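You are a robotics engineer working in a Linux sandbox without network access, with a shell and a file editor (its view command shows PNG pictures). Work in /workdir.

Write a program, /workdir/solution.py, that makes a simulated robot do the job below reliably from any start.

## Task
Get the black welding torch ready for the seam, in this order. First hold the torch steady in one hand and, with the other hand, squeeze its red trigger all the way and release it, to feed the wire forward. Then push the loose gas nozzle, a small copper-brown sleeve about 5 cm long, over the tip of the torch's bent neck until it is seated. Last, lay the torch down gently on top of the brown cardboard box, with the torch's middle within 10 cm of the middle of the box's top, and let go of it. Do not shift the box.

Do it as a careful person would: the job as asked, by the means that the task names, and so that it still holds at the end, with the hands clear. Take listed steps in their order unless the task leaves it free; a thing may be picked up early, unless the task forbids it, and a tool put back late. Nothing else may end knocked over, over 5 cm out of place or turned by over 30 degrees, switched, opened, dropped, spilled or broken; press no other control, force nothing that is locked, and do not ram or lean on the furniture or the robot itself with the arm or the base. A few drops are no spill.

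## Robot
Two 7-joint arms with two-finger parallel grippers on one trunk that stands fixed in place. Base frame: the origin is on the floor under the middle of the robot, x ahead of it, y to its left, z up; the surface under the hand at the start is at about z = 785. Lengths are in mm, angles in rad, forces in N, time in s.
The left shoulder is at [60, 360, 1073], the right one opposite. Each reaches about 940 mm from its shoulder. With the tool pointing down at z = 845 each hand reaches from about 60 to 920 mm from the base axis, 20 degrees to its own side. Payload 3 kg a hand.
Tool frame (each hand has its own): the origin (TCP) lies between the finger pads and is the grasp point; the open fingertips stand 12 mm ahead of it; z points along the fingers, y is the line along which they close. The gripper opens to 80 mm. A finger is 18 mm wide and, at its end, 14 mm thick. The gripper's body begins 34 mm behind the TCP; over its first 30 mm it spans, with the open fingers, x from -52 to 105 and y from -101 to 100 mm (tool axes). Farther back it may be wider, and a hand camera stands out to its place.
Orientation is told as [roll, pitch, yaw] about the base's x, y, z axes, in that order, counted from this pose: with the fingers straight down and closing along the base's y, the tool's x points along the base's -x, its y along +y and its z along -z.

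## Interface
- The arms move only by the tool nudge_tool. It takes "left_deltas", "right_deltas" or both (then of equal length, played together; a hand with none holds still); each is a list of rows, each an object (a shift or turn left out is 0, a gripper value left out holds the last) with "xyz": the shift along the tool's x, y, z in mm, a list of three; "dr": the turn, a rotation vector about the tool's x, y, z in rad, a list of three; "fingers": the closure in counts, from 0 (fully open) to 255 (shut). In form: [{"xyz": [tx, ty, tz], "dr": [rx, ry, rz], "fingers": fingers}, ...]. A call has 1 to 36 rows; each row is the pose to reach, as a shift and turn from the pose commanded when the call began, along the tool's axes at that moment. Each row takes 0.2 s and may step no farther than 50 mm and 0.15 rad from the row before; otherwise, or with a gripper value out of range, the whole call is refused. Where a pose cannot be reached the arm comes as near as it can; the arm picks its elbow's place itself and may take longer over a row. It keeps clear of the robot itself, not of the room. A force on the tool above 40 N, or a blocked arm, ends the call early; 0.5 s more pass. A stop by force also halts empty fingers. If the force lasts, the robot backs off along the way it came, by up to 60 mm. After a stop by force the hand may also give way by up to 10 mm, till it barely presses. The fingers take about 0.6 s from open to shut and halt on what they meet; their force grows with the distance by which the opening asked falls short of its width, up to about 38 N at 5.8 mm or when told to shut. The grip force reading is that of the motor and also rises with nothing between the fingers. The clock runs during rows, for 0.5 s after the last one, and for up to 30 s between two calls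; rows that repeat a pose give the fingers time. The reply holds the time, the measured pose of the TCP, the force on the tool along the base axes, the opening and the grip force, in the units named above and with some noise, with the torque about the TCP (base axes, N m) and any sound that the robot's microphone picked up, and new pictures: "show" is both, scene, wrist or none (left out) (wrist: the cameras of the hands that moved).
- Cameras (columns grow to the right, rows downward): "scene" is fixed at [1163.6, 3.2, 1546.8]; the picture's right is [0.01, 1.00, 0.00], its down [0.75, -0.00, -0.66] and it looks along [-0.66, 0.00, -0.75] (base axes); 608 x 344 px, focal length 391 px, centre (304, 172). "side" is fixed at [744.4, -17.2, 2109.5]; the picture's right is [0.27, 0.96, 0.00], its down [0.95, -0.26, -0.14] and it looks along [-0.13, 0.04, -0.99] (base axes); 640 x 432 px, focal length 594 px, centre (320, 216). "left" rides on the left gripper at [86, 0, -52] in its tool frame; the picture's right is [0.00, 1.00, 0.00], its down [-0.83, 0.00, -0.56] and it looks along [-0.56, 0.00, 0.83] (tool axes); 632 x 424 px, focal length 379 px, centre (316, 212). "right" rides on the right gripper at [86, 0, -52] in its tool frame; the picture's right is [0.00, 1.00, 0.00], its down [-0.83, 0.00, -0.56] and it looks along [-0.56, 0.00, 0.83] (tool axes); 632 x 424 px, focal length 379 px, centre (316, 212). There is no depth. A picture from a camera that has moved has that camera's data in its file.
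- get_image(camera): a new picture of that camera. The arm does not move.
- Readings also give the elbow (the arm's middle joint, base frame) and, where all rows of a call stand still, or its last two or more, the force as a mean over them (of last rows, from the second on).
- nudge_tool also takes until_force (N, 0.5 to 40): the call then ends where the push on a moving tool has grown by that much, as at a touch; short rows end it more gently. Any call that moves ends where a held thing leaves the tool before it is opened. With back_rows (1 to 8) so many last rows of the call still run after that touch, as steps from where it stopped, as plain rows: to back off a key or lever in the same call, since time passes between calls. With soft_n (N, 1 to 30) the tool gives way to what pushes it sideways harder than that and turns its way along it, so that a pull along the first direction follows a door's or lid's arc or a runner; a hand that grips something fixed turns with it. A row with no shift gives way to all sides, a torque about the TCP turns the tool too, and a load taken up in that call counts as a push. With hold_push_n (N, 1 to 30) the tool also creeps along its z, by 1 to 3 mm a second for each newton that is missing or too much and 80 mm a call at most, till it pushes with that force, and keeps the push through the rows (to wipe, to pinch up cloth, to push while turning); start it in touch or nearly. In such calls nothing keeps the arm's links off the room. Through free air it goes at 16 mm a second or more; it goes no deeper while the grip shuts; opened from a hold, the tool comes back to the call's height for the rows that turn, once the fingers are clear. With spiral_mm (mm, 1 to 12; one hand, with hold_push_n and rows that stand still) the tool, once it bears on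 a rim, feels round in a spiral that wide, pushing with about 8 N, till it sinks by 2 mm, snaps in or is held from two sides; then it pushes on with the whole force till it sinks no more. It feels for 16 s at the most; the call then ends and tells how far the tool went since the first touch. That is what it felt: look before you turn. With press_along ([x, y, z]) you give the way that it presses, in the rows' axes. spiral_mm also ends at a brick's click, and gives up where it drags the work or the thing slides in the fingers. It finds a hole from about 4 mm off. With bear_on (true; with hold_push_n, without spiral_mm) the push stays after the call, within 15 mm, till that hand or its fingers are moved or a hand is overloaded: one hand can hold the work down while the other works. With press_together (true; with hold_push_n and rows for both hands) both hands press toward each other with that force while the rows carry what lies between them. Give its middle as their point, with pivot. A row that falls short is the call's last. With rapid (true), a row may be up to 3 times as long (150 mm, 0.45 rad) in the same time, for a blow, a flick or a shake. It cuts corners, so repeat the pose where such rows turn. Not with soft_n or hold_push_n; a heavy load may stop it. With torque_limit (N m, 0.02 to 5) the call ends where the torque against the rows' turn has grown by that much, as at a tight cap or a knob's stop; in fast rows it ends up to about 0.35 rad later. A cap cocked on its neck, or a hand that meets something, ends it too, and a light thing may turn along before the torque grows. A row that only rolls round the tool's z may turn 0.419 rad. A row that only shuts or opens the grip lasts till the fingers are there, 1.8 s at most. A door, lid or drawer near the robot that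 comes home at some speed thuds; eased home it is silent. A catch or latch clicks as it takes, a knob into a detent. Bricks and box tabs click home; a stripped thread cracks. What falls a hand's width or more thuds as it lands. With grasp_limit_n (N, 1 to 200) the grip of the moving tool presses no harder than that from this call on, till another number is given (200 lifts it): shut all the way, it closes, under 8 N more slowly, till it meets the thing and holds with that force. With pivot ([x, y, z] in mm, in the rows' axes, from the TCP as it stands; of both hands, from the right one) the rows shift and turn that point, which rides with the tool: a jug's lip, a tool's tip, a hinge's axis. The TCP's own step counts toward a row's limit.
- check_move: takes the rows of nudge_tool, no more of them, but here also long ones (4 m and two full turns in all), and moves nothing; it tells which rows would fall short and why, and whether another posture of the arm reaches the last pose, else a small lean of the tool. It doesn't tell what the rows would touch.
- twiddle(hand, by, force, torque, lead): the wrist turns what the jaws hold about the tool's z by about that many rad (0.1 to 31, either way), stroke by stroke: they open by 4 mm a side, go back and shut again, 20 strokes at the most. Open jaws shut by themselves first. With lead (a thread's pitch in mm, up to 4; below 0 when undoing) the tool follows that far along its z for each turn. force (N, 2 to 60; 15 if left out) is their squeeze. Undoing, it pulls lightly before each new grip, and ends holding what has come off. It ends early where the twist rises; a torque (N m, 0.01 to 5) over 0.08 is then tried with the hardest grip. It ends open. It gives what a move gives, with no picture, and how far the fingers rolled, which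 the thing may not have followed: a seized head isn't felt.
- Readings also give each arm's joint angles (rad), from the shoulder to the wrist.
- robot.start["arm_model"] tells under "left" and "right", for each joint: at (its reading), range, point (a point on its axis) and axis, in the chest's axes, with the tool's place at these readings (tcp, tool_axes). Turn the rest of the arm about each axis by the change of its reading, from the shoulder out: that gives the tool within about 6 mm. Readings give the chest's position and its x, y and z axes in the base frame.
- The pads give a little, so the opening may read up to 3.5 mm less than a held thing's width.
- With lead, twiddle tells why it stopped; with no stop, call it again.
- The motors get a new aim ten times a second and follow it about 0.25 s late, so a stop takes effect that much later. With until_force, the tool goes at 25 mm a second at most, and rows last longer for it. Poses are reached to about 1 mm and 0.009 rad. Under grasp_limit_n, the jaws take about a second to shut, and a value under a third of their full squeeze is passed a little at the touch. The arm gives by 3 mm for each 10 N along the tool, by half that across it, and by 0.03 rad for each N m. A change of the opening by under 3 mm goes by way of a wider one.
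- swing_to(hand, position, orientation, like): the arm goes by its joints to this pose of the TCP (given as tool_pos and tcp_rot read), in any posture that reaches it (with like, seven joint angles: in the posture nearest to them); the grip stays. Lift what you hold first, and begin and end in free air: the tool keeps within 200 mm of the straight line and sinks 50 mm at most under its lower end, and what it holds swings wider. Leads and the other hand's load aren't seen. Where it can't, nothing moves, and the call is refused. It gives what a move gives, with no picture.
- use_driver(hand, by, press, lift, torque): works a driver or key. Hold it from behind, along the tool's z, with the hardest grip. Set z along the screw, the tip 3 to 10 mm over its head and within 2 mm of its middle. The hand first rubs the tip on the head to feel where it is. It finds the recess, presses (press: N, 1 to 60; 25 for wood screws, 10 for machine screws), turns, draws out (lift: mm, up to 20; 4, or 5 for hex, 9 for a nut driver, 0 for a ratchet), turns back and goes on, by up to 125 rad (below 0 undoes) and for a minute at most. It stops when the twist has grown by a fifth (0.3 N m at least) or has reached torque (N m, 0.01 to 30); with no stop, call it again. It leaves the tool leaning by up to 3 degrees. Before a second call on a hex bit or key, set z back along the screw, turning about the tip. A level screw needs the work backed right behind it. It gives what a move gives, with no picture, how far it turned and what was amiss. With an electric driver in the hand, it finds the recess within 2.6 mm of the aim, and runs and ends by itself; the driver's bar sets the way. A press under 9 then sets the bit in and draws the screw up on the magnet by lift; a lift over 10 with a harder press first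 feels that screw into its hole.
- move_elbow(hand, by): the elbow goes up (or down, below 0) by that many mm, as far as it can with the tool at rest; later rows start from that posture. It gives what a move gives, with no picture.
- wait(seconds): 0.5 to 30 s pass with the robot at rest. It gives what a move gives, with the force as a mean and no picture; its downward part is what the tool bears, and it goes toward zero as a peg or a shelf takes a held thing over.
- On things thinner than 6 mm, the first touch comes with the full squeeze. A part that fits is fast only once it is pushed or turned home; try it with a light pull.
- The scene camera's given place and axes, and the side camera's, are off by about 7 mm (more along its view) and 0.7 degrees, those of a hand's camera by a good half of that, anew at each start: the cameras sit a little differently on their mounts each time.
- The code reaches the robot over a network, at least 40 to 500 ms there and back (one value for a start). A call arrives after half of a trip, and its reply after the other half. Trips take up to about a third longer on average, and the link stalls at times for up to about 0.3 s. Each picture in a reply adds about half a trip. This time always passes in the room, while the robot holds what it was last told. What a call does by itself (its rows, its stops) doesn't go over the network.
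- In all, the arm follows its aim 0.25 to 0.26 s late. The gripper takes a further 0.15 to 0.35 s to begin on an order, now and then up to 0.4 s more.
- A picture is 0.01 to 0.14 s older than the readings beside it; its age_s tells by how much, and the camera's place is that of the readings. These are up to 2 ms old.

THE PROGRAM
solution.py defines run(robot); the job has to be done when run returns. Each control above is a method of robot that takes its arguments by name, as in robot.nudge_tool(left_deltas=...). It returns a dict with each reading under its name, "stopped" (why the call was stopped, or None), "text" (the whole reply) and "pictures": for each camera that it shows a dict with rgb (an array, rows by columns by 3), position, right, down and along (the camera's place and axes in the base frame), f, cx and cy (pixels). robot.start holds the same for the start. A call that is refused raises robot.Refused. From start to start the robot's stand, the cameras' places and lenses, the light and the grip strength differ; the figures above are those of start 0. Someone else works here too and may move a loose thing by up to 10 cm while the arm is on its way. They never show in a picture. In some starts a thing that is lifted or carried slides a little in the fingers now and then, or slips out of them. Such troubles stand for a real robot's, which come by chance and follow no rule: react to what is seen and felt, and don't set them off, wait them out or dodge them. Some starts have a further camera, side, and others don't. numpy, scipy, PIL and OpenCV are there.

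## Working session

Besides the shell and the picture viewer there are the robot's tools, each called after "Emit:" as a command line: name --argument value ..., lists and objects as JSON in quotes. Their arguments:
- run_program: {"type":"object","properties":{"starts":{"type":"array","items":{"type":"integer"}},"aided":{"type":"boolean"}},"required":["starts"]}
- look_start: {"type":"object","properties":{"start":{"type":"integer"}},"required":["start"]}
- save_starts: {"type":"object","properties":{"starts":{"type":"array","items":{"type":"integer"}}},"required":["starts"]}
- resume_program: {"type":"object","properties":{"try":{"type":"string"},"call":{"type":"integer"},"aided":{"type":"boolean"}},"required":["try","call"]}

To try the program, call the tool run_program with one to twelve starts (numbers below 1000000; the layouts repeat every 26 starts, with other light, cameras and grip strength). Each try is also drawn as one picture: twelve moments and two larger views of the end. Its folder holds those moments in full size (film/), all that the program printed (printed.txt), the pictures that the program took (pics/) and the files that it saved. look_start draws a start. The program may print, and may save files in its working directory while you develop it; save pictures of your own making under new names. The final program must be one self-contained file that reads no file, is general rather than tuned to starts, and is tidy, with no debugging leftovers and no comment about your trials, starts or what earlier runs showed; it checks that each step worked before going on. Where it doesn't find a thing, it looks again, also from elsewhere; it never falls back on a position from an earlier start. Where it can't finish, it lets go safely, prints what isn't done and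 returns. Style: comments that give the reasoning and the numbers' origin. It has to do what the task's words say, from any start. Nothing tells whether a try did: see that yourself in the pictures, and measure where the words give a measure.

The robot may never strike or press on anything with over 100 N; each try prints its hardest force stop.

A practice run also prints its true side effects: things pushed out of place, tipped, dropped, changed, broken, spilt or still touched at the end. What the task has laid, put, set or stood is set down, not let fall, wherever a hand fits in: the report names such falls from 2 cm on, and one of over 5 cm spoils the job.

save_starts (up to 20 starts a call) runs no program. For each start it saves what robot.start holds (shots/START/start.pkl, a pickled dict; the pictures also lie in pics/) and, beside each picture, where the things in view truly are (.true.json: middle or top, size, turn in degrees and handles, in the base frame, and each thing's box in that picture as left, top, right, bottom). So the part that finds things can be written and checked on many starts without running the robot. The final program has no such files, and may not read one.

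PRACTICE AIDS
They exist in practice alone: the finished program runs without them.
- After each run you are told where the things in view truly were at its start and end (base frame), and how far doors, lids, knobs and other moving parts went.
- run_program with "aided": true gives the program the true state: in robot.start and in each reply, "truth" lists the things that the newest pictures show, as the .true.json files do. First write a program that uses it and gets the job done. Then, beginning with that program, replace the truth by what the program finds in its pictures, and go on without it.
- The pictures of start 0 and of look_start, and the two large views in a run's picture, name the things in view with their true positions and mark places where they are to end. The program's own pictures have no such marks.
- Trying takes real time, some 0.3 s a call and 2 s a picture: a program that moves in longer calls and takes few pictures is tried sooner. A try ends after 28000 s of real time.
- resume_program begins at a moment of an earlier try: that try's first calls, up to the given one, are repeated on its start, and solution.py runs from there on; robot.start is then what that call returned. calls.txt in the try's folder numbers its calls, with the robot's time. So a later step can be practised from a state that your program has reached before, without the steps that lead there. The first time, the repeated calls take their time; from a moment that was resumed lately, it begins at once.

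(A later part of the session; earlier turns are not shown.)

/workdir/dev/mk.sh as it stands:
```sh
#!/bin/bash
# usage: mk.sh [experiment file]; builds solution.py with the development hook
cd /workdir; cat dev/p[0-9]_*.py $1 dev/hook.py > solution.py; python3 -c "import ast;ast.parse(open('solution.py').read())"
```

```bash
cd /workdir; grep -aE '#|stopped' runs/034_start410/trace.txt | cut -c1-170 | sed -n 14,90p
```

```text
  # seek nozzle [595.58 143.53 838.19] [-180.    0. -180.] 0.46
  # seek nozzle [709.26 382.74 793.95] [-179.2  -90.    87.4] 0.46
  # seek nozzle [706.44 412.41 793.84] [  -3.2  -90.  -100.8] 0.94
  # nozzle rooms [204.]
  # nozzle check [ 0.44 -0.47  0.  ] 0.96 [-0.272, 0.613, 0.351, 1.859, -1.079, 0.895, -1.014]
 68 537.7 l feel_down<take         n7  [712.4 428.  804.6] [   1   33 -104] F [0.5, -0.3, -1.0] T [0.03, 0.0, 0.0] w 36.0 0.0  stopped in row 7 (left hand): the force on 
  # TROUBLE the left hand met something on its way down
  # swung left [0.164, -0.18, -0.239, 2.325, -0.049, 0.988, -0.045] [ 540.   399.8 1050.1]
  # seek carton [790.42  -9.84 853.56] [ 0.   0.1 -0.1] 0.95
  # seek torch [587.64 -45.86 802.96] [-0.1  2.1 82.3] 0.77
  # STEP fit_nozzle
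  # seek nozzle [706.62 412.47 793.63] [  -3.2  -90.  -100.8] 0.94
  # nozzle rooms [205.]
  # free nozzle [713.02 438.18 802.  ] [  0. -20.   1.] 231.7 66
  # nozzle check [ 0.1  -0.16  0.05] 1.0 [-0.021, 0.487, -0.075, 2.124, 0.312, 0.188, -0.365]
 97 607.0 l touch_down<free_nozzle n12 [609.8 438.  802.8] [  0 -20   1] F [-0.4, -0.1, 0.6] T [0.0, 0.0, -0.04] w 53.7 37.2  stopped in row 10 (left hand): the force on 
  # touch [ 0.12 -0.1   0.2 ]
  # seek nozzle [622.92 408.94 793.81] [  -0.3  -90.  -101.3] 0.91
  # nozzle rooms [191.]
  # nozzle check [ 0.64 -0.34  0.  ] 0.98 [0.099, 0.401, -0.058, 2.171, -0.93, 0.705, -0.955]
115 645.8 l touch_down<_approach   n12 [641.8 420.4 801.9] [   0   33 -102] F [0.5, -0.8, -0.1] T [-0.02, -0.02, -0.02] w 17.1 38.9  stopped in row 9 (left hand): the for
  # touch [ 1.  -1.   0.1]
  # TROUBLE induced
  # seek carton [790.42  -9.91 853.98] [ 0.   0.1 -0.1] 0.92
  # seek torch [587.42 -45.84 803.32] [-0.2  2.  82.4] 0.77
  # STEP fit_nozzle
  # swung right [0.173, -0.18, -0.25, 2.323, -0.054, 0.99, -0.044] [ 539.9 -400.2 1050.4]
  # seek nozzle [634.83 403.93 793.74] [   3.   -90.  -104.5] 0.99
  # nozzle rooms [190.]
  # nozzle check [ 0.4  -0.24 -0.02] 1.0 [0.047, 0.429, 0.002, 2.122, -0.935, 0.733, -0.955]
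  # waiting [0.133, 0.271, 0.194, 2.449, 1.775, 0.211, 0.888]
  # check [ 0.26 -0.06 -0.02] [-0.1  0.5 -0.2] 0.67 room 9.08 [0.559, 0.449, 0.126, 1.943, -0.421, 0.649, -0.447]
156 746.3 l measure_tip<slide_on   n6  [498.  189.4 867.8] [  0  31 133] F [0.0, -0.2, 0.5] T [-0.01, 0.01, -0.01] w 0.1 31.1  stopped in row 6 (left hand): the held thin
  # TROUBLE stopped in row 6 (left hand): the held thing left the tool; the commanded pose is now the measured one
162 756.6 r touch_down<let_go      n13 [597.7  24.4 808.1] [-14   3  83] F [-0.7, -0.4, -3.2] T [0.02, 0.0, -0.08] w 13.2 39.3  stopped in row 10 (right hand): the force 
  # touch [0.8 0.6 0.9]
  # swung left [0.152, -0.176, -0.229, 2.321, -0.045, 0.995, -0.047] [ 540.1  399.8 1050.1]
  # seek carton [790.39  -9.66 853.99] [ 0.   0.1 -0.2] 0.91
  # seek torch [589.33 -45.88 803.45] [-0.2  2.1 82.4] 0.77
  # STEP fit_nozzle
  # seek nozzle [474.06 258.04 793.76] [ -2.2 -89.9 132.9] 0.95
  # nozzle rooms [93.]
  # nozzle check [-0.39 -0.3   0.  ] 0.88 [0.342, 0.072, -0.082, 2.669, 1.848, 0.33, 0.763]
  # waiting [0.4, 0.271, -0.077, 2.447, 1.735, 0.274, 0.96]
  # check [ 0.24 -0.32  0.01] [-0.1  0.5 -0.2] 0.68 room 8.97 [0.675, 0.442, 0.0, 1.953, -0.342, 0.632, -0.496]
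  # wide fit [0.58 0.37 0.6 ] [-0.2  0.9  0. ] 1.0
  # held nozzle [0.09 0.34 0.45] [-0.3  0.  -0. ] 1.0 17.2
  # tip [ 3.16  1.72 -4.35] [-3.   0.5  0.1] 0.79 [507.02 188.97 824.08]
  # entered 66.74 None
  # push 24 21.87 27.84  snap
  # swung left [0.15, -0.178, -0.225, 2.325, -0.047, 0.986, -0.047] [ 540.5  400.1 1050.2]
216 890.4 r touch_down<fit_nozzle  n12 [599.7  23.5 808.7] [-14   2  82] F [-0.4, 0.1, -2.5] T [-0.03, 0.0, -0.12] w 12.9 38.6  stopped in row 8 (right hand): the force o
  # touch [0.7 0.2 2.2]
  # seek carton [790.59  -9.66 853.76] [ 0.   0.1 -0.1] 0.94
  # seek torch [590.33 -46.46 803.23] [ 0.1  1.6 81.3] 0.75
  # on tip 45.8 46.09 score 6.37 0.9
  # STEP lay_on_carton
  # check [-0.93 -0.22  0.02] [ 0.   0.4 -0.1] 0.69 room 10.13 [0.66, 0.288, -0.188, 2.197, -0.051, 0.592, -0.902]
  # held [ 0.74  0.77 -2.75] [-6.  13.8  0.3] 0.66
  # carton again [-0.66 -0.25 -0.1 ] 0.9
248 961.6 r touch_down<set_torch_down n12 [769.4 -59.6 877.4] [  0 -13  79] F [-0.2, -1.4, -6.1] T [-0.2, -0.1, 0.25] w 34.8 38.7  stopped in row 9 (right hand): the forc
  # touch [1.36 0.25 2.99]
  # seek carton [790.59  -9.8  853.59] [ 0.   0.1 -0.1] 0.88
  # seek torch [771.5    5.15 873.51] [-11.6   0.1  82.4] 0.7
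  # middle on the carton [-50.67  23.11  13.2 ]
  # STEP None
  # swung right [0.176, -0.18, -0.253, 2.325, -0.054, 0.991, -0.04] [ 539.4 -400.  1050. ]
```

```bash
cd /workdir; python3 dev/mkf.py 1:carry1 2:hang 3:wait 4:stuck 5:bycarton 6:carry3 7:grip21 8:wait,grip22 9:neck 10:carry2,overbox && dev/mk.sh dev/faults.py && python3 -c "
import ast;ast.parse(open('solution.py').read())"
```

```text
(no output)
```

Emit:
run_program --starts '[1,2,3,4,5,6,7,8,9,10]' --aided true

```text
start 1: the program ran to its end; ended at 522 s after 213 calls; force stops 0; side effects: none; picture: runs/035_start1/film.png
truly, at the start (base frame, mm): welding torch middle [581.0, -124.0, 804.0], turned -90.0 degrees; torch trigger middle [602.0, -134.0, 803.0], turned to -0.0 degrees (shut 0.0, open 8.0); wire carton middle [840.0, -60.0, 820.0], turned -90.0 degrees; gas nozzle middle [650.0, 170.0, 811.0], turned -90.0 degrees; angle bracket middle [837.0, -250.0, 804.0], turned -90.0 degrees; fillet base plate middle [820.0, -250.0, 787.0], turned -90.0 degrees; butt joint plate middle [814.0, 190.0, 787.0], turned -90.0 degrees; butt joint plate middle [866.0, 190.0, 787.0], turned -90.0 degrees; near frame rail middle [995.0, -208.0, 869.0], turned -90.0 degrees
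truly, at the end (base frame, mm): welding torch middle [786.0, -37.0, 865.0], turned -135.0 degrees; torch trigger middle [793.0, -58.0, 867.0], turned to -0.0 degrees (shut 0.0, open 8.0); wire carton middle [840.0, -60.0, 820.0], turned -90.0 degrees; torch cable middle [552.0, -640.0, 776.0]; fillet base plate middle [820.0, -250.0, 787.0], turned -90.0 degrees; gas nozzle middle [785.0, 131.0, 859.0], turned 45.0 degrees; angle bracket middle [837.0, -250.0, 804.0], turned -90.0 degrees; box section offcut middle [880.0, 392.0, 812.0], turned 0.0 degrees; butt joint plate middle [814.0, 190.0, 787.0], turned -90.0 degrees
truly, parts that move: torch trigger turns from 0 (shut) to 8 (open) degrees: -0 at the start, -0 to 8 on the way, -0 at the end; near clamp arm turns from 0 (shut) to 85 (open) degrees: 1.3 at the start, 1.3 to 1.3 on the way, 1.3 at the end; near clamp handle turns from 0 (shut) to 60 (open) degrees: -0 at the start, -0 to -0 on the way, -0 at the end
Trying again: induced slip
The wire is fed, the nozzle is seated and the torch lies on the box.

start 2: the program ran to its end; ended at 556 s after 243 calls; force stops 0; side effects: none; picture: runs/035_start2/film.png
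truly, at the start (base frame, mm): welding torch middle [531.0, -174.0, 804.0], turned -90.0 degrees; torch trigger middle [551.0, -184.0, 803.0], turned to -0.0 degrees (shut 0.0, open 8.0); wire carton middle [790.0, -110.0, 820.0], turned -90.0 degrees; gas nozzle middle [600.0, 120.0, 811.0], turned -90.0 degrees; butt joint plate middle [764.0, 140.0, 787.0], turned -90.0 degrees; butt joint plate middle [816.0, 140.0, 787.0], turned -90.0 degrees; box section offcut middle [830.0, 342.0, 812.0], turned 0.0 degrees; square tube middle [964.0, 311.0, 865.0], turned 0.0 degrees; square tube middle [967.0, 333.0, 865.0], turned 0.0 degrees; fillet base plate middle [770.0, -300.0, 787.0], turned -90.0 degrees; angle bracket middle [787.0, -300.0, 804.0], turned -90.0 degrees; square tube middle [970.0, 354.0, 865.0], turned 0.0 degrees
truly, at the end (base frame, mm): welding torch middle [733.0, -89.0, 865.0], turned -134.0 degrees; torch trigger middle [740.0, -110.0, 867.0], turned to -0.0 degrees (shut 0.0, open 8.0); wire carton middle [790.0, -110.0, 820.0], turned -90.0 degrees; angle bracket middle [787.0, -300.0, 804.0], turned -90.0 degrees; fillet base plate middle [770.0, -300.0, 787.0], turned -90.0 degrees; box section offcut middle [830.0, 342.0, 812.0], turned 0.0 degrees; torch cable middle [503.0, -690.0, 776.0]; gas nozzle middle [729.0, 78.0, 859.0], turned 49.0 degrees; butt joint plate middle [764.0, 140.0, 787.0], turned -90.0 degrees
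truly, parts that move: torch trigger turns from 0 (shut) to 8 (open) degrees: -0 at the start, -0 to 8 on the way, -0 at the end
Trying again: induced slip
The wire is fed, the nozzle is seated and the torch lies on the box.

start 3: the program ran to its end; ended at 527 s after 231 calls; force stops 0; side effects: none; picture: runs/035_start3/film.png
truly, at the start (base frame, mm): welding torch middle [532.0, -124.0, 804.0], turned -90.0 degrees; torch trigger middle [552.0, -134.0, 803.0], turned to -0.0 degrees (shut 0.0, open 8.0); wire carton middle [790.0, -60.0, 820.0], turned -90.0 degrees; gas nozzle middle [600.0, 170.0, 811.0], turned -90.0 degrees; angle bracket middle [787.0, -250.0, 804.0], turned -90.0 degrees; fillet base plate middle [770.0, -250.0, 787.0], turned -90.0 degrees; butt joint plate middle [764.0, 190.0, 787.0], turned -90.0 degrees; butt joint plate middle [816.0, 190.0, 787.0], turned -90.0 degrees; box section offcut middle [830.0, 392.0, 812.0], turned 0.0 degrees; near frame rail middle [946.0, -208.0, 869.0], turned -90.0 degrees; torch cable middle [497.0, -662.0, 778.0]; near clamp arm middle [969.0, -481.0, 900.0], turned to 1.3 degrees (shut 0.0, open 85.0); square tube middle [964.0, 362.0, 865.0], turned 0.0 degrees; square tube middle [967.0, 383.0, 865.0], turned 0.0 degrees
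truly, at the end (base frame, mm): welding torch middle [733.0, -40.0, 865.0], turned -134.0 degrees; torch trigger middle [740.0, -61.0, 867.0], turned to -0.0 degrees (shut 0.0, open 8.0); wire carton middle [790.0, -60.0, 820.0], turned -90.0 degrees; torch cable middle [504.0, -640.0, 777.0]; box section offcut middle [830.0, 392.0, 812.0], turned 0.0 degrees; gas nozzle middle [727.0, 128.0, 860.0], turned 57.0 degrees; angle bracket middle [787.0, -250.0, 804.0], turned -90.0 degrees; fillet base plate middle [770.0, -250.0, 787.0], turned -90.0 degrees; butt joint plate middle [764.0, 190.0, 787.0], turned -90.0 degrees; butt joint plate middle [816.0, 190.0, 787.0], turned -90.0 degrees
truly, parts that move: torch trigger turns from 0 (shut) to 8 (open) degrees: -0 at the start, -0 to 8 on the way, -0 at the end; near clamp arm turns from 0 (shut) to 85 (open) degrees: 1.3 at the start, 1.3 to 1.3 on the way, 1.3 at the end; near clamp handle turns from 0 (shut) to 60 (open) degrees: -0 at the start, -0 to -0 on the way, -0 at the end
Trying again: induced slip
The wire is fed, the nozzle is seated and the torch lies on the box.

start 4: the program ran to its end; ended at 520 s after 230 calls; force stops 0; side effects: none; picture: runs/035_start4/film.png
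truly, at the start (base frame, mm): welding torch middle [532.0, -74.0, 804.0], turned -90.0 degrees; torch trigger middle [552.0, -84.0, 803.0], turned to -0.0 degrees (shut 0.0, open 8.0); wire carton middle [790.0, -10.0, 820.0], turned -90.0 degrees; gas nozzle middle [600.0, 220.0, 811.0], turned -90.0 degrees; butt joint plate middle [764.0, 240.0, 787.0], turned -90.0 degrees; angle bracket middle [787.0, -200.0, 804.0], turned -90.0 degrees; fillet base plate middle [770.0, -200.0, 787.0], turned -90.0 degrees; butt joint plate middle [816.0, 240.0, 787.0], turned -90.0 degrees; box section offcut middle [830.0, 442.0, 812.0], turned 0.0 degrees; near frame rail middle [945.0, -158.0, 869.0], turned -90.0 degrees; torch cable middle [497.0, -612.0, 778.0]; near clamp arm middle [969.0, -431.0, 900.0], turned to 1.3 degrees (shut 0.0, open 85.0); square tube middle [964.0, 411.0, 865.0], turned 0.0 degrees; square tube middle [967.0, 433.0, 865.0], turned 0.0 degrees; square tube middle [970.0, 454.0, 865.0], turned 0.0 degrees
truly, at the end (base frame, mm): welding torch middle [733.0, 12.0, 865.0], turned -133.0 degrees; torch trigger middle [740.0, -9.0, 867.0], turned to -0.0 degrees (shut 0.0, open 8.0); wire carton middle [790.0, -10.0, 820.0], turned -90.0 degrees; torch cable middle [504.0, -590.0, 777.0]; gas nozzle middle [726.0, 180.0, 859.0], turned 55.0 degrees; box section offcut middle [830.0, 442.0, 812.0], turned 0.0 degrees; butt joint plate middle [764.0, 240.0, 787.0], turned -90.0 degrees; angle bracket middle [787.0, -200.0, 804.0], turned -90.0 degrees; fillet base plate middle [770.0, -200.0, 787.0], turned -90.0 degrees; butt joint plate middle [816.0, 240.0, 787.0], turned -90.0 degrees
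truly, parts that move: torch trigger turns from 0 (shut) to 8 (open) degrees: -0 at the start, -0 to 8 on the way, -0 at the end; near clamp arm turns from 0 (shut) to 85 (open) degrees: 1.3 at the start, 1.3 to 1.3 on the way, 1.3 at the end
Trying again: induced slip
The wire is fed, the nozzle is seated and the torch lies on the box.

start 5: the program ran to its end; ended at 620 s after 251 calls; force stops 0; side effects: none; picture: runs/035_start5/film.png
truly, at the start (base frame, mm): welding torch middle [582.0, -124.0, 804.0], turned -90.0 degrees; torch trigger middle [602.0, -134.0, 803.0], turned to -0.0 degrees (shut 0.0, open 8.0); wire carton middle [840.0, -60.0, 820.0], turned -90.0 degrees; gas nozzle middle [650.0, 170.0, 811.0], turned -90.0 degrees; fillet base plate middle [820.0, -250.0, 787.0], turned -90.0 degrees; angle bracket middle [837.0, -250.0, 804.0], turned -90.0 degrees; torch cable middle [547.0, -662.0, 778.0]
truly, at the end (base frame, mm): welding torch middle [792.0, -38.0, 865.0], turned -136.0 degrees; torch trigger middle [798.0, -59.0, 867.0], turned to -0.0 degrees (shut 0.0, open 8.0); wire carton middle [847.0, -62.0, 820.0], turned -92.0 degrees; torch cable middle [554.0, -640.0, 776.0]; fillet base plate middle [820.0, -250.0, 787.0], turned -90.0 degrees; angle bracket middle [837.0, -250.0, 804.0], turned -90.0 degrees; box section offcut middle [880.0, 392.0, 812.0], turned 0.0 degrees; gas nozzle middle [792.0, 129.0, 859.0], turned 44.0 degrees; butt joint plate middle [814.0, 190.0, 787.0], turned -90.0 degrees
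truly, parts that move: torch trigger turns from 0 (shut) to 8 (open) degrees: -0 at the start, -0 to 8 on the way, -0 at the end
Trying again: induced slip
The wire is fed, the nozzle is seated and the torch lies on the box.

start 6: the program ran to its end; ended at 540 s after 233 calls; force stops 0; side effects: none; picture: runs/035_start6/film.png
truly, at the start (base frame, mm): welding torch middle [531.0, -174.0, 804.0], turned -90.0 degrees; torch trigger middle [551.0, -184.0, 803.0], turned to -0.0 degrees (shut 0.0, open 8.0); wire carton middle [790.0, -110.0, 820.0], turned -90.0 degrees; gas nozzle middle [600.0, 120.0, 811.0], turned -90.0 degrees; butt joint plate middle [764.0, 140.0, 787.0], turned -90.0 degrees; angle bracket middle [787.0, -300.0, 804.0], turned -90.0 degrees; fillet base plate middle [770.0, -300.0, 787.0], turned -90.0 degrees; butt joint plate middle [816.0, 140.0, 787.0], turned -90.0 degrees; box section offcut middle [830.0, 342.0, 812.0], turned 0.0 degrees
truly, at the end (base frame, mm): welding torch middle [734.0, -90.0, 865.0], turned -134.0 degrees; torch trigger middle [741.0, -111.0, 867.0], turned to -0.0 degrees (shut 0.0, open 8.0); wire carton middle [790.0, -110.0, 820.0], turned -90.0 degrees; angle bracket middle [787.0, -300.0, 804.0], turned -90.0 degrees; fillet base plate middle [770.0, -300.0, 787.0], turned -90.0 degrees; box section offcut middle [830.0, 342.0, 812.0], turned 0.0 degrees; torch cable middle [503.0, -690.0, 777.0]; gas nozzle middle [729.0, 78.0, 860.0], turned 55.0 degrees; butt joint plate middle [764.0, 140.0, 787.0], turned -90.0 degrees
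truly, parts that move: torch trigger turns from 0 (shut) to 8 (open) degrees: -0 at the start, -0 to 8 on the way, -0 at the end; near clamp handle turns from 0 (shut) to 60 (open) degrees: -0 at the start, -0 to -0 on the way, -0 at the end
Trying again: induced slip
The wire is fed, the nozzle is seated and the torch lies on the box.

start 7: the program ran to its end; ended at 432 s after 193 calls; force stops 0; side effects: none; picture: runs/035_start7/film.png
truly, at the start (base frame, mm): welding torch middle [531.0, -124.0, 804.0], turned -90.0 degrees; torch trigger middle [552.0, -134.0, 803.0], turned to -0.0 degrees (shut 0.0, open 8.0); wire carton middle [790.0, -60.0, 820.0], turned -90.0 degrees; gas nozzle middle [600.0, 170.0, 811.0], turned -90.0 degrees; butt joint plate middle [764.0, 190.0, 787.0], turned -90.0 degrees; angle bracket middle [787.0, -250.0, 804.0], turned -90.0 degrees; fillet base plate middle [770.0, -250.0, 787.0], turned -90.0 degrees; butt joint plate middle [816.0, 190.0, 787.0], turned -90.0 degrees; box section offcut middle [830.0, 392.0, 812.0], turned 0.0 degrees; near frame rail middle [945.0, -208.0, 869.0], turned -90.0 degrees
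truly, at the end (base frame, mm): welding torch middle [734.0, -40.0, 865.0], turned -133.0 degrees; torch trigger middle [742.0, -60.0, 867.0], turned to -0.0 degrees (shut 0.0, open 8.0); wire carton middle [790.0, -60.0, 820.0], turned -90.0 degrees; torch cable middle [505.0, -640.0, 777.0]; box section offcut middle [830.0, 392.0, 812.0], turned 0.0 degrees; angle bracket middle [787.0, -250.0, 804.0], turned -90.0 degrees; fillet base plate middle [770.0, -250.0, 787.0], turned -90.0 degrees; gas nozzle middle [727.0, 128.0, 860.0], turned 58.0 degrees; butt joint plate middle [764.0, 190.0, 787.0], turned -90.0 degrees; butt joint plate middle [816.0, 190.0, 787.0], turned -90.0 degrees
truly, parts that move: torch trigger turns from 0 (shut) to 8 (open) degrees: -0 at the start, -0 to 8 on the way, -0 at the end; near clamp arm turns from 0 (shut) to 85 (open) degrees: 1.3 at the start, 1.3 to 1.3 on the way, 1.3 at the end; near clamp handle turns from 0 (shut) to 60 (open) degrees: -0 at the start, -0 to -0 on the way, -0 at the end
The wire is fed, the nozzle is seated and the torch lies on the box.

start 8: the program ran to its end; ended at 634 s after 254 calls; force stops 0; side effects: none; picture: runs/035_start8/film.png
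truly, at the start (base frame, mm): welding torch middle [532.0, -74.0, 804.0], turned -90.0 degrees; torch trigger middle [552.0, -84.0, 803.0], turned to -0.0 degrees (shut 0.0, open 8.0); wire carton middle [790.0, -10.0, 820.0], turned -90.0 degrees; gas nozzle middle [600.0, 220.0, 811.0], turned -90.0 degrees; butt joint plate middle [764.0, 240.0, 787.0], turned -90.0 degrees; angle bracket middle [787.0, -200.0, 804.0], turned -90.0 degrees; fillet base plate middle [770.0, -200.0, 787.0], turned -90.0 degrees; butt joint plate middle [816.0, 240.0, 787.0], turned -90.0 degrees; box section offcut middle [830.0, 442.0, 812.0], turned 0.0 degrees; near frame rail middle [945.0, -158.0, 869.0], turned -90.0 degrees
truly, at the end (base frame, mm): welding torch middle [733.0, 10.0, 865.0], turned -134.0 degrees; torch trigger middle [740.0, -10.0, 867.0], turned to -0.0 degrees (shut 0.0, open 8.0); wire carton middle [790.0, -10.0, 820.0], turned -90.0 degrees; torch cable middle [504.0, -590.0, 777.0]; gas nozzle middle [726.0, 178.0, 860.0], turned 56.0 degrees; butt joint plate middle [764.0, 240.0, 787.0], turned -90.0 degrees; angle bracket middle [787.0, -200.0, 804.0], turned -90.0 degrees; fillet base plate middle [770.0, -200.0, 787.0], turned -90.0 degrees; butt joint plate middle [816.0, 240.0, 787.0], turned -90.0 degrees
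truly, parts that move: torch trigger turns from 0 (shut) to 8 (open) degrees: -0 at the start, -0 to 8 on the way, -0 at the end; near clamp arm turns from 0 (shut) to 85 (open) degrees: 1.3 at the start, 1.3 to 1.3 on the way, 1.3 at the end; near clamp handle turns from 0 (shut) to 60 (open) degrees: -0 at the start, -0 to -0 on the way, -0 at the end
Trying again: induced slip
The wire is fed, the nozzle is seated and the torch lies on the box.

start 9: the program ran to its end; ended at 868 s after 369 calls; force stops 0; side effects: none; picture: runs/035_start9/film.png
truly, at the start (base frame, mm): welding torch middle [581.0, -124.0, 804.0], turned -90.0 degrees; torch trigger middle [602.0, -134.0, 803.0], turned to -0.0 degrees (shut 0.0, open 8.0); wire carton middle [840.0, -60.0, 820.0], turned -90.0 degrees; gas nozzle middle [650.0, 170.0, 811.0], turned -90.0 degrees; angle bracket middle [837.0, -250.0, 804.0], turned -90.0 degrees; butt joint plate middle [814.0, 190.0, 787.0], turned -90.0 degrees; fillet base plate middle [820.0, -250.0, 787.0], turned -90.0 degrees; butt joint plate middle [866.0, 190.0, 787.0], turned -90.0 degrees
truly, at the end (base frame, mm): welding torch middle [784.0, -40.0, 865.0], turned -134.0 degrees; torch trigger middle [791.0, -61.0, 867.0], turned to -0.0 degrees (shut 0.0, open 8.0); wire carton middle [840.0, -60.0, 820.0], turned -90.0 degrees; torch cable middle [553.0, -640.0, 776.0]; gas nozzle middle [779.0, 128.0, 860.0], turned -132.0 degrees; fillet base plate middle [820.0, -250.0, 787.0], turned -90.0 degrees; angle bracket middle [837.0, -250.0, 804.0], turned -90.0 degrees; box section offcut middle [880.0, 392.0, 812.0], turned 0.0 degrees; butt joint plate middle [814.0, 190.0, 787.0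], turned -90.0 degrees
truly, parts that move: torch trigger turns from 0 (shut) to 8 (open) degrees: -0 at the start, -0 to 8 on the way, -0 at the end; near clamp arm turns from 0 (shut) to 85 (open) degrees: 1.3 at the start, 1.3 to 1.3 on the way, 1.3 at the end
Trying again: stopped in row 9 (left hand): the held thing left the tool; the commanded pose is now the measured one
Trying again: induced slip
While putting back: stopped in row 20 (left hand): the held thing left the tool; the commanded pose is now the measured one
Trying again: stopped in row 25 (left hand): the held thing left the tool; the commanded pose is now the measured one
Trying again: stopped in row 1 (left hand): the held thing left the tool; the commanded pose is now the measured one
Trying again: stopped in row 1 (left hand): the held thing left the tool; the commanded pose is now the measured one
Trying again: stopped in row 1 (left hand): the held thing left the tool; the commanded pose is now the measured one
The wire is fed, the nozzle is seated and the torch lies on the box.

start 10: the program ran to its end; ended at 732 s after 334 calls; force stops 0; side effects: none; picture: runs/035_start10/film.png
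truly, at the start (base frame, mm): welding torch middle [531.0, -174.0, 804.0], turned -90.0 degrees; torch trigger middle [551.0, -184.0, 803.0], turned to -0.0 degrees (shut 0.0, open 8.0); wire carton middle [790.0, -110.0, 820.0], turned -90.0 degrees; gas nozzle middle [600.0, 120.0, 811.0], turned -90.0 degrees; angle bracket middle [787.0, -300.0, 804.0], turned -90.0 degrees; fillet base plate middle [770.0, -300.0, 787.0], turned -90.0 degrees; butt joint plate middle [764.0, 140.0, 787.0], turned -90.0 degrees; butt joint plate middle [816.0, 140.0, 787.0], turned -90.0 degrees; box section offcut middle [830.0, 342.0, 812.0], turned 0.0 degrees; near frame rail middle [945.0, -258.0, 869.0], turned -90.0 degrees
truly, at the end (base frame, mm): welding torch middle [735.0, -88.0, 865.0], turned -134.0 degrees; torch trigger middle [742.0, -109.0, 867.0], turned to -0.0 degrees (shut 0.0, open 8.0); wire carton middle [790.0, -110.0, 820.0], turned -90.0 degrees; angle bracket middle [787.0, -300.0, 804.0], turned -90.0 degrees; fillet base plate middle [770.0, -300.0, 787.0], turned -90.0 degrees; box section offcut middle [830.0, 342.0, 812.0], turned 0.0 degrees; torch cable middle [503.0, -690.0, 777.0]; gas nozzle middle [730.0, 79.0, 859.0], turned 49.0 degrees; butt joint plate middle [764.0, 140.0, 787.0], turned -90.0 degrees
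truly, parts that move: torch trigger turns from 0 (shut) to 8 (open) degrees: -0 at the start, -0 to 8 on the way, -0 at the end
Trying again: induced slip
Trying again: the nozzle does not go over the tip
Trying again: induced slip
The wire is fed, the nozzle is seated and the torch lies on the box.
```

```bash
cd /workdir; n=$(grep -an "FAULT bycarton" runs/035_start5/trace.txt | cut -d: -f1); sed -n "$((n-3)),$((n+62))p" runs/035_start5/trace.txt | grep -av "truth w" | cut -c1-150
```

```text
103 254.4 l carry<carry            n4  [649.9 170.5 833.3] [  0 -30   0] F [-0.7, 0.1, -0.3] T [0.03, 0.02, 0.02] w 17.3 44.0    
104 256.9 l carry<carry            n9  [651.2 168.5 834. ] [0 0 0] F [1.0, 0.1, -0.1] T [-0.02, -0.03, 0.02] w 17.3 44.3    
105 262.2 l carry<carry            n23 [560.3 180.8 834.3] [-1 58 72] F [-0.3, 0.5, -0.2] T [0.01, -0.02, 0.01] w 17.3 44.3    
  # FAULT bycarton
106 264.4 l carry<carry            n7  [560.7 180.9 883.7] [-1 58 72] F [-0.1, 0.5, -0.9] T [0.02, 0.0, 0.0] w 17.3 43.9    
107 268.7 l carry<carry            n18 [711.6   0.8 884.3] [  0  40 100] F [0.3, 0.5, -0.7] T [0.03, -0.02, 0.03] w 17.3 44.5    
108 271.4 l carry<approach_tip     n4  [711.8   0.6 845.3] [  0  40 100] F [0.0, -0.6, 0.1] T [0.05, -0.01, -0.01] w 17.3 43.5  stopped in row 3 (left
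109 272.9 l drop<carry             n2  [710.5   0.1 846.2] [  0  40 100] F [-5.3, -0.5, 2.0] T [0.04, -0.13, 0.14] w 41.8 0.1    
110 274.6 l drop<carry             n5  [710.5   0.1 846.2] [  0  40 100] F [-5.6, 0.7, 1.7] T [0.07, -0.16, 0.17] w 41.8 0.1    
111 276.4 l drop<carry             n1  [712.    0.7 845.7] [  0  40 100] F [0.7, -0.3, 0.1] T [0.0, -0.02, 0.05] w 0.1 32.0    
  # TROUBLE induced slip
112 278.0 l grip<release           n2  [712.    0.7 845.7] [  0  40 100] F [-0.3, 0.7, -0.2] T [0.02, -0.01, 0.01] w 16.3 0.1    
113 279.7 l release<let_go         n5  [708.4  19.2 868.2] [  0  40 100] F [-0.1, -0.2, 0.1] T [0.06, 0.01, -0.01] w 16.3 0.0    
114 281.7 l release<let_go         n6  [709.4  19.6 967.5] [  0  40 100] F [0.5, 0.4, 0.2] T [-0.02, 0.01, 0.0] w 16.3 0.0    
115 285.1 l park<park              n13 [ 538.9  400.1 1049.2] [  0   0 100] F [1.0, 0.4, -0.2] T [-0.02, 0.04, 0.02] w 79.6 0.0    
116 289.1 l park<park              n17 [ 540.4  399.6 1051. ] [0 0 0] F [0.3, 0.4, -0.1] T [-0.02, -0.02, -0.01] w 79.6 0.0    
117 291.9 r two_views<seek         n10 [ 721.1 -156.2 1078.2] [ 0 -1 39] F [0.1, 0.7, -0.4] T [0.01, 0.0, 0.03] w 79.9 0.0    
118 293.0 r two_views<seek         n2  [ 721.1 -156.3 1078.2] [ 0 -1 39] F [0.0, -0.3, -0.1] T [0.0, -0.02, -0.02] w 79.9 0.1 pic   
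119 296.2 r two_views<seek         n11 [ 618.9   12.7 1020.5] [  0 -18 -18] F [1.1, -0.3, 0.2] T [0.01, -0.03, 0.01] w 79.9 0.1    
120 297.4 r two_views<seek         n2  [ 619.    12.5 1020.5] [  0 -18 -18] F [-0.6, 0.7, 0.8] T [-0.04, 0.0, -0.02] w 79.9 0.1 pic   
  # seek carton [847.62 -61.77 854.25] [-0.   0.1 -1.7] 1.0
121 301.3 r two_views<seek         n13 [ 591.8 -105.3 1027.7] [ 0 17 42] F [0.0, -0.4, 0.6] T [-0.02, 0.03, 0.03] w 79.9 0.0    
122 302.4 r two_views<seek         n2  [ 591.8 -105.2 1027.7] [ 0 17 42] F [-0.5, 0.0, 0.4] T [0.02, -0.03, 0.0] w 79.9 0.0 pic   
123 305.5 r two_views<seek         n11 [ 516.6  -59.8 1008.8] [  0   0 -15] F [-0.4, -0.1, -0.1] T [0.04, -0.01, 0.0] w 79.9 0.1    
124 306.6 r two_views<seek         n2  [ 516.7  -59.8 1008.8] [  0   0 -15] F [-0.4, -0.2, -0.9] T [0.01, -0.05, -0.02] w 79.9 0.0 pic   
  # seek torch [ 625.62 -101.42  803.54] [-0.2  1.8 83.5] 0.76
  # STEP fit_nozzle
125 311.1 r park<fit_nozzle        n11 [ 537.3 -399.9 1051.1] [0 0 0] F [-0.6, -0.6, 0.2] T [0.0, -0.01, 0.0] w 79.9 0.0    
126 314.0 l two_views<seek         n11 [630.5  94.8 933.1] [  0  17 -41] F [0.1, -0.3, -1.1] T [-0.01, 0.02, 0.02] w 79.6 0.0    
127 315.1 l two_views<seek         n2  [630.5  95.  932.7] [  0  17 -41] F [0.8, -0.2, 0.4] T [-0.02, -0.01, 0.05] w 79.6 0.1 pic   
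128 318.1 l two_views<seek         n11 [585.5  74.2 935.8] [ 0  0 16] F [0.0, 0.2, 0.6] T [0.0, -0.01, 0.02] w 79.6 0.1    
129 319.3 l two_views<seek         n2  [585.6  74.2 935.8] [ 0  0 16] F [0.2, -1.3, 0.2] T [0.03, 0.01, 0.01] w 79.6 0.1 pic   
  # seek nozzle [726.12  95.39 792.79] [  0.8 -90.   99.9] 0.52
130 325.4 l two_views<seek         n12 [595.7   5.1 946.9] [  0  17 -45] F [-0.3, 0.0, 0.5] T [0.04, -0.02, 0.02] w 79.6 0.0    
131 326.5 l two_views<seek         n2  [595.8   5.1 947.1] [  0  17 -45] F [0.2, 0.3, -0.7] T [-0.02, -0.01, 0.02] w 79.6 0.0 pic   
132 329.5 l two_views<seek         n11 [547.  -10.8 939.8] [ 0  0 12] F [0.2, -0.2, 0.1] T [0.02, 0.01, 0.0] w 79.6 0.1    
133 330.6 l two_views<seek         n2  [547.1 -11.  939.1] [ 0  0 12] F [1.0, -0.5, -0.3] T [0.02, 0.01, -0.03] w 79.6 0.0 pic   
  # seek nozzle [722.07 -38.29 792.9 ] [ -2.6 -89.9 -65.4] 0.52
134 336.4 l two_views<seek         n10 [593.6 204.8 947.6] [  0  17 -37] F [0.7, 0.3, -0.3] T [-0.01, -0.04, 0.02] w 79.6 0.1    
135 337.6 l two_views<seek         n2  [593.5 204.5 947.5] [  0  17 -37] F [0.0, -0.6, 0.2] T [-0.03, -0.04, -0.02] w 79.6 0.0 pic   
136 340.6 l two_views<seek         n11 [549.3 180.6 939.3] [ 0  0 21] F [-0.1, 0.4, -0.5] T [0.03, 0.01, -0.01] w 79.6 0.0    
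137 341.7 l two_views<seek         n2  [549.3 180.7 939.2] [ 0  0 20] F [1.0, 0.5, -0.1] T [-0.03, 0.0, 0.02] w 79.6 0.1 pic   
  # seek nozzle [584.51  78.48 837.  ] [-180.   -0.  180.] 0.36
138 347.5 l two_views<seek         n12 [729.3  28.4 943.2] [  0   4 -42] F [0.2, -0.2, -0.7] T [-0.03, -0.04, 0.03] w 79.6 0.0    
139 348.6 l two_views<seek         n2  [729.3  28.5 943.4] [  0   4 -42] F [0.0, 0.1, 0.0] T [-0.02, 0.03, -0.01] w 79.6 0.0 pic   
140 351.6 l two_views<seek         n11 [674.7 -22.8 933.5] [  0 -13  15] F [0.1, -0.3, 0.5] T [-0.01, 0.0, 0.02] w 79.6 0.1    
141 352.7 l two_views<seek         n2  [674.7 -22.8 933.5] [  0 -13  15] F [-0.3, -0.9, -0.6] T [-0.05, -0.01, -0.01] w 79.6 0.1 pic   
  # seek nozzle [705.09  22.48 793.53] [ -2.2 -90.  102.9] 0.91
142 358.6 l two_views<seek         n12 [686.2  18.1 954.4] [  0   8 -43] F [1.1, 0.1, -0.4] T [0.03, 0.01, -0.02] w 79.6 0.1    
143 359.7 l two_views<seek         n2  [686.1  18.  954.5] [  0   8 -43] F [0.2, -0.7, -0.8] T [-0.01, 0.02, -0.01] w 79.6 0.1 pic   
144 362.8 l two_views<seek         n11 [634.  -22.5 938.1] [ 0 -9 14] F [0.2, 0.2, 0.3] T [-0.03, 0.01, 0.02] w 79.6 0.1    
145 363.9 l two_views<seek         n2  [634.1 -22.5 938. ] [ 0 -9 14] F [-0.9, 0.0, 0.2] T [-0.02, -0.02, -0.02] w 79.6 0.0 pic   
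  # seek nozzle [704.82  22.23 793.41] [177.3 -90.  -76.1] 0.92
  # nozzle rooms [-17.]
  # free nozzle [709.96  -3.76 800.83] [  0.   20.  176.2] 12.7 66
146 370.9 l take_nozzle<free_nozzle n17 [672.4 -12.7 938.7] [  0   6 -85] F [0.0, -0.6, 0.5] T [0.02, 0.01, -0.07] w 65.5 0.2    
147 375.1 l take_nozzle<free_nozzle n17 [710.   -3.3 940.5] [  0  20 176] F [-0.7, 0.4, -0.1] T [0.0, -0.02, 0.0] w 65.5 0.0    
148 379.4 l feel_down<take_nozzle  n7  [687.4  -1.9 857.3] [  0  20 176] F [0.1, 0.1, 0.5] T [-0.01, 0.03, 0.02] w 65.5 0.1    
149 380.5 l take_nozzle<free_nozzle n2  [687.6  -1.8 857.5] [  0  20 176] F [0.0, -0.1, 0.0] T [-0.03, -0.01, 0.01] w 65.5 0.0 pic   
  # nozzle check [1.1  0.05 0.02] 1.0 [0.161, 0.75, 0.419, 1.684, -0.829, 0.564, -2.103]
150 383.1 l feel_down<take         n5  [704.5  -3.9 821.9] [  0  20 176] F [0.1, 0.4, 0.1] T [0.02, -0.02, 0.01] w 65.5 0.2    
151 384.2 l take<take_nozzle       n2  [703.7  -3.5 820.7] [  0  20 176] F [-0.5, 0.4, 0.3] T [0.0, 0.01, -0.01] w 65.5 0.1    
152 386.4 l feel_down<take         n7  [710.3  -3.1 801.4] [  0  20 176] F [-0.3, 0.0, -0.9] T [0.05, 0.02, 0.01] w 65.5 0.1    
153 388.4 l grip<take              n2  [710.3  -3.1 801.4] [  0  20 176] F [-0.4, -0.6, 0.7] T [0.02, 0.01, 0.01] w 53.9 44.4    
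154 391.0 l carry<carry            n9  [710.7  -3.1 862.9] [  0  20 176] F [-0.6, 0.4, -0.1] T [0.02, -0.03, 0.01] w 53.9 43.9    
155 395.3 l carry<carry            n18 [652.  217.  863.8] [  0  20 176] F [-0.3, 0.1, 0.1] T [0.0, 0.02, 0.02] w 53.9 44.2    
```

```bash
cd /workdir; grep -aE '#|stopped' runs/035_start10/trace.txt | grep -av "truth w" | cut -c1-150 | sed -n '/FAULT carry2/,/STEP lay_on/p'
```

```text
  # FAULT carry2
  # TROUBLE induced slip
  # touch [ 1.2  0.6 -8.7]
  # seek carton [ 789.89 -109.63  853.69] [0.  0.2 0.2] 0.99
  # seek torch [ 575.78 -150.02  803.36] [-0.1  1.7 83. ] 0.76
  # STEP fit_nozzle
  # seek nozzle [514.64 144.96 793.85] [ -0.2 -90.   72.8] 1.0
  # nozzle rooms [59.]
  # nozzle check [0.87 0.29 0.05] 1.0 [0.586, 0.318, -0.302, 2.309, 0.998, 0.826, 0.754]
  # waiting [0.724, 0.332, -0.145, 2.354, 1.967, 0.164, 0.997]
  # check [ 0.47 -0.49 -0.1 ] [-0.2  0.7 -0.4] 0.67 room 5.98 [0.386, 0.328, 0.131, 2.126, -0.218, 0.634, -0.771]
  # wide fit [ 2.61 -0.02 -1.06] [-0.  6.  0.] 0.88
  # held nozzle [ 0.49  0.03 -0.24] [-0.   0.2 -0. ] 0.88 17.1
  # tip [ 1.93  3.23 -5.59] [-4.6  0.5 -0.9] 0.96 [491.44  87.51 820.97]
  # wide fit [ 1.04 -0.39  0.08] [0.2 1.  0. ] 1.0
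  # held nozzle [ 0.17 -0.3  -0.1 ] [0.2 0.1 0. ] 1.0 17.1
  # tip [ 0.36  0.9  -0.07] [ 1.2  0.3 -0.3] 0.96 [492.15  87.69 833.8 ]
  # entered 65.39 None
154 351.2 l push<push              n21 [550.6  24.  838.7] [  0  31 132] F [-0.3, -0.6, 0.3] T [-0.1, -0.01, -0.01] w 17.7 27.4  stopped in row 19 (le
  # push 24 -1.01 29.3 
  # wide fit [  2.96  -0.05 -19.52] [-0.   1.8 -0. ] 1.0
  # held nozzle [  2.96  -0.05 -19.52] [-0.   1.8 -0. ] 1.0 17.7
  # tip [ 0.27 -0.81 -4.53] [-0.8  1.1  1.3] 0.85 [500.65  82.19 826.51]
  # entered 67.23 None
166 377.6 l push<push              n21 [557.9  21.7 830.9] [  0  31 131] F [0.4, 0.0, -0.8] T [-0.01, 0.01, -0.02] w 17.7 27.3  stopped in row 11 (lef
  # push 24 0.03 52.24 
  # wide fit [  3.08   0.29 -10.04] [-0.1  5.1 -0. ] 1.0
  # held nozzle [  3.08   0.29 -10.04] [-0.1  5.1 -0. ] 1.0 17.7
  # tip [ 0.45 -0.48 -3.45] [-3.1  0.3 -0.4] 0.8 [514.77  77.66 825.02]
178 398.9 l slide_on<fit_nozzle    n19 [545.2  39.2 828.9] [  0  29 128] F [-1.2, -0.7, 0.0] T [0.02, 0.01, 0.0] w 17.7 27.1  stopped in row 6 (left h
  # entered 96.22 stopped in row 6 (left hand): the arm was blocked (arm near the other arm); the commanded pose is now the measured one
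  # TROUBLE the nozzle does not go over the tip
183 409.7 l touch_down<let_go      n12 [510.  128.4 804.2] [ 1 33 73] F [-0.3, -0.1, -0.5] T [0.02, 0.0, -0.01] w 17.7 26.5  stopped in row 7 (left ha
  # touch [-0.3  0.5  2.4]
189 419.7 r touch_down<let_go      n12 [584.7 -80.2 804.7] [-6  2 83] F [-1.0, -0.2, -3.3] T [0.03, -0.01, -0.09] w 13.1 26.5  stopped in row 8 (right
  # touch [-0.5  0.1  2.1]
  # swung left [0.206, -0.178, -0.279, 2.321, -0.061, 0.993, -0.035] [ 540.2  399.7 1049.9]
  # seek carton [ 790.06 -109.86  853.6 ] [-0.   0.2  0.2] 0.99
  # seek torch [ 574.31 -152.18  803.45] [-0.2  1.7 82.7] 0.76
  # on tip 42.58 43.81 score 0.85 0.35
  # STEP fit_nozzle
  # seek nozzle [524.26 175.62 793.25] [  2.4 -90.   70.1] 0.98
  # seek nozzle [524.24 175.34 793.21] [  2.6 -90.   70.1] 1.0
  # nozzle rooms [93.]
  # nozzle check [0.6  0.13 0.04] 0.75 [0.347, 0.309, -0.131, 2.306, 0.911, 0.817, 0.752]
  # waiting [0.531, 0.332, 0.049, 2.342, 1.983, 0.12, 0.934]
  # check [ 0.7  -0.88 -0.11] [-0.1  0.7 -0.2] 0.68 room 5.56 [0.473, 0.33, 0.037, 2.11, -0.129, 0.663, -0.836]
  # wide fit [ 2.69 -0.29  0.13] [0.1 2.8 0. ] 1.0
  # held nozzle [ 0.12 -0.02 -0.32] [0. 0. 0.] 1.0 17.2
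  # tip [ 1.88  3.59 -5.39] [-3.2  0.8  0.2] 0.71 [489.87  84.41 822.6 ]
  # wide fit [ 2.12 -0.1   0.09] [ 0.1  0.8 -0. ] 1.0
  # held nozzle [ 0.44 -0.03 -0.06] [0.  0.2 0. ] 1.0 17.2
  # tip [-0.58  1.1  -1.58] [-2.2 -0.  -0.8] 0.94 [490.2   85.03 828.  ]
  # entered 64.34 None
  # push 24 20.44 28.67  snap
  # swung left [0.187, -0.178, -0.262, 2.321, -0.058, 0.993, -0.04] [ 540.   400.  1050.1]
255 565.5 r touch_down<fit_nozzle  n12 [583.4 -81.4 803.2] [-4  2 82] F [-1.2, -0.2, -3.5] T [-0.01, -0.08, -0.02] w 12.9 27.3  stopped in row 8 (righ
  # touch [-0.3  0.6  1.8]
  # seek carton [ 789.87 -109.91  853.52] [-0.   0.1  0.2] 0.88
  # seek torch [ 573.21 -151.61  803.34] [ 0.1  1.3 82.2] 0.74
  # on tip 45.2 45.57 score 6.73 0.95
  # STEP lay_on_carton
```

```bash
cd /workdir; grep -aE '^(15[2-9]|16[4-8]|17[5-9]) ' runs/035_start10/trace.txt | cut -c1-330; grep -ah -A2 "push<" runs/0[23]*/trace.txt | grep -a -A2 stopped | cut -c1-250 | head -50
```

```text
152 341.6 l slide_on<fit_nozzle    n2  [498.6  80.3 841. ] [  0  32 132] F [0.5, 0.3, -0.5] T [-0.01, 0.0, -0.02] w 17.1 26.8    
153 345.9 l slide_on<fit_nozzle    n19 [525.8  50.4 840. ] [  0  32 132] F [-3.8, 3.5, -0.7] T [0.05, 0.02, -0.03] w 17.1 26.5    
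154 351.2 l push<push              n21 [550.6  24.  838.7] [  0  31 132] F [-0.3, -0.6, 0.3] T [-0.1, -0.01, -0.01] w 17.7 27.4  stopped in row 19 (left hand): the arm was blocked (arm near the other arm); the commanded pose is now the measured one  
155 352.6 l force<push             n4  [550.6  24.1 838.7] [  0  31 132] F [0.5, -2.7, -1.2] T [-0.1, -0.01, -0.05] w 17.7 26.6    
156 353.5 l push<push              n2  [550.6  24.1 838.7] [  0  31 132] F [-0.1, -1.5, 0.6] T [-0.03, -0.04, -0.02] w 17.7 27.4    
157 358.9 l slide_on<fit_nozzle    n24 [479.6 102.3 841.4] [  0  32 131] F [-0.5, 0.0, -0.5] T [0.02, -0.02, 0.04] w 17.7 26.7    
158 359.8 r measure_tip<mtip       n2  [589.  -88.3 829.3] [-6 -6 81] F [-0.6, 0.4, -4.6] T [0.0, -0.05, 0.19] w 13.0 27.2    
159 361.8 l measure_tip<mtip       n7  [539.2 116.2 871.6] [  0  32 130] F [0.2, -0.3, -0.3] T [0.03, -0.01, 0.02] w 17.7 26.8    
164 370.3 l slide_on<fit_nozzle    n2  [519.8  59.3 831.7] [  0  32 131] F [-0.9, -0.6, -0.2] T [-0.02, 0.0, 0.02] w 17.7 26.5    
165 374.6 l slide_on<fit_nozzle    n19 [545.7  31.4 832.2] [  0  31 131] F [-5.4, 5.2, 0.9] T [0.03, 0.02, -0.02] w 17.7 26.9    
166 377.6 l push<push              n21 [557.9  21.7 830.9] [  0  31 131] F [0.4, 0.0, -0.8] T [-0.01, 0.01, -0.02] w 17.7 27.3  stopped in row 11 (left hand): the arm was blocked (arm near the other arm); the commanded pose is now the measured one  
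167 378.9 l force<push             n4  [557.7  21.9 831. ] [  0  31 131] F [0.2, 0.0, -0.4] T [0.03, -0.03, -0.02] w 17.7 26.8    
168 379.9 l push<push              n2  [557.7  21.9 831. ] [  0  31 131] F [0.5, 0.4, 0.5] T [-0.01, 0.01, -0.01] w 17.7 27.1    
175 394.8 l slide_on<fit_nozzle    n11 [540.4  46.  829. ] [  0  29 128] F [-0.5, 0.3, -0.8] T [0.0, 0.01, 0.01] w 17.7 27.0    
176 395.8 l slide_on<fit_nozzle    n2  [538.9  46.7 830. ] [  0  29 127] F [0.3, -0.6, 1.0] T [0.03, 0.01, 0.0] w 17.7 27.1    
177 396.7 l slide_on<fit_nozzle    n2  [539.   46.9 828.6] [  0  29 128] F [0.2, 0.2, 0.1] T [-0.01, 0.01, -0.03] w 17.7 27.0    
178 398.9 l slide_on<fit_nozzle    n19 [545.2  39.2 828.9] [  0  29 128] F [-1.2, -0.7, 0.0] T [0.02, 0.01, 0.0] w 17.7 27.1  stopped in row 6 (left hand): the arm was blocked (arm near the other arm); the commanded pose is now the measured one  
179 401.5 l slide_on<fit_nozzle    n10 [521.1  69.6 828.5] [  0  29 128] F [0.2, 0.1, -0.9] T [0.0, -0.01, -0.02] w 17.7 27.3    
131 316.0 l push<fit_nozzle        n21 [558.   82.5 822. ] [  0  59 131] F [0.6, -0.6, -0.4] T [-0.02, 0.0, -0.01] w 4.5 0.0  stopped in row 21 (right hand): the held thing left the tool; the commanded pose is now the measured one  ['heard: snap']
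132 317.5 l force<push             n4  [557.9  82.6 822. ] [  0  59 131] F [0.7, 0.1, 0.0] T [0.01, 0.01, 0.0] w 4.5 0.2    
  # push -0.11 16.03  snap
--
154 351.2 l push<push              n21 [550.6  24.  838.7] [  0  31 132] F [-0.3, -0.6, 0.3] T [-0.1, -0.01, -0.01] w 17.7 27.4  stopped in row 19 (left hand): the arm was blocked (arm near the other arm); the commanded pose is now the measured one  
155 352.6 l force<push             n4  [550.6  24.1 838.7] [  0  31 132] F [0.5, -2.7, -1.2] T [-0.1, -0.01, -0.05] w 17.7 26.6    
  # push 24 -1.01 29.3 
--
166 377.6 l push<push              n21 [557.9  21.7 830.9] [  0  31 131] F [0.4, 0.0, -0.8] T [-0.01, 0.01, -0.02] w 17.7 27.3  stopped in row 11 (left hand): the arm was blocked (arm near the other arm); the commanded pose is now the measured one  
167 378.9 l force<push             n4  [557.7  21.9 831. ] [  0  31 131] F [0.2, 0.0, -0.4] T [0.03, -0.03, -0.02] w 17.7 26.8    
  # push 24 0.03 52.24 
```

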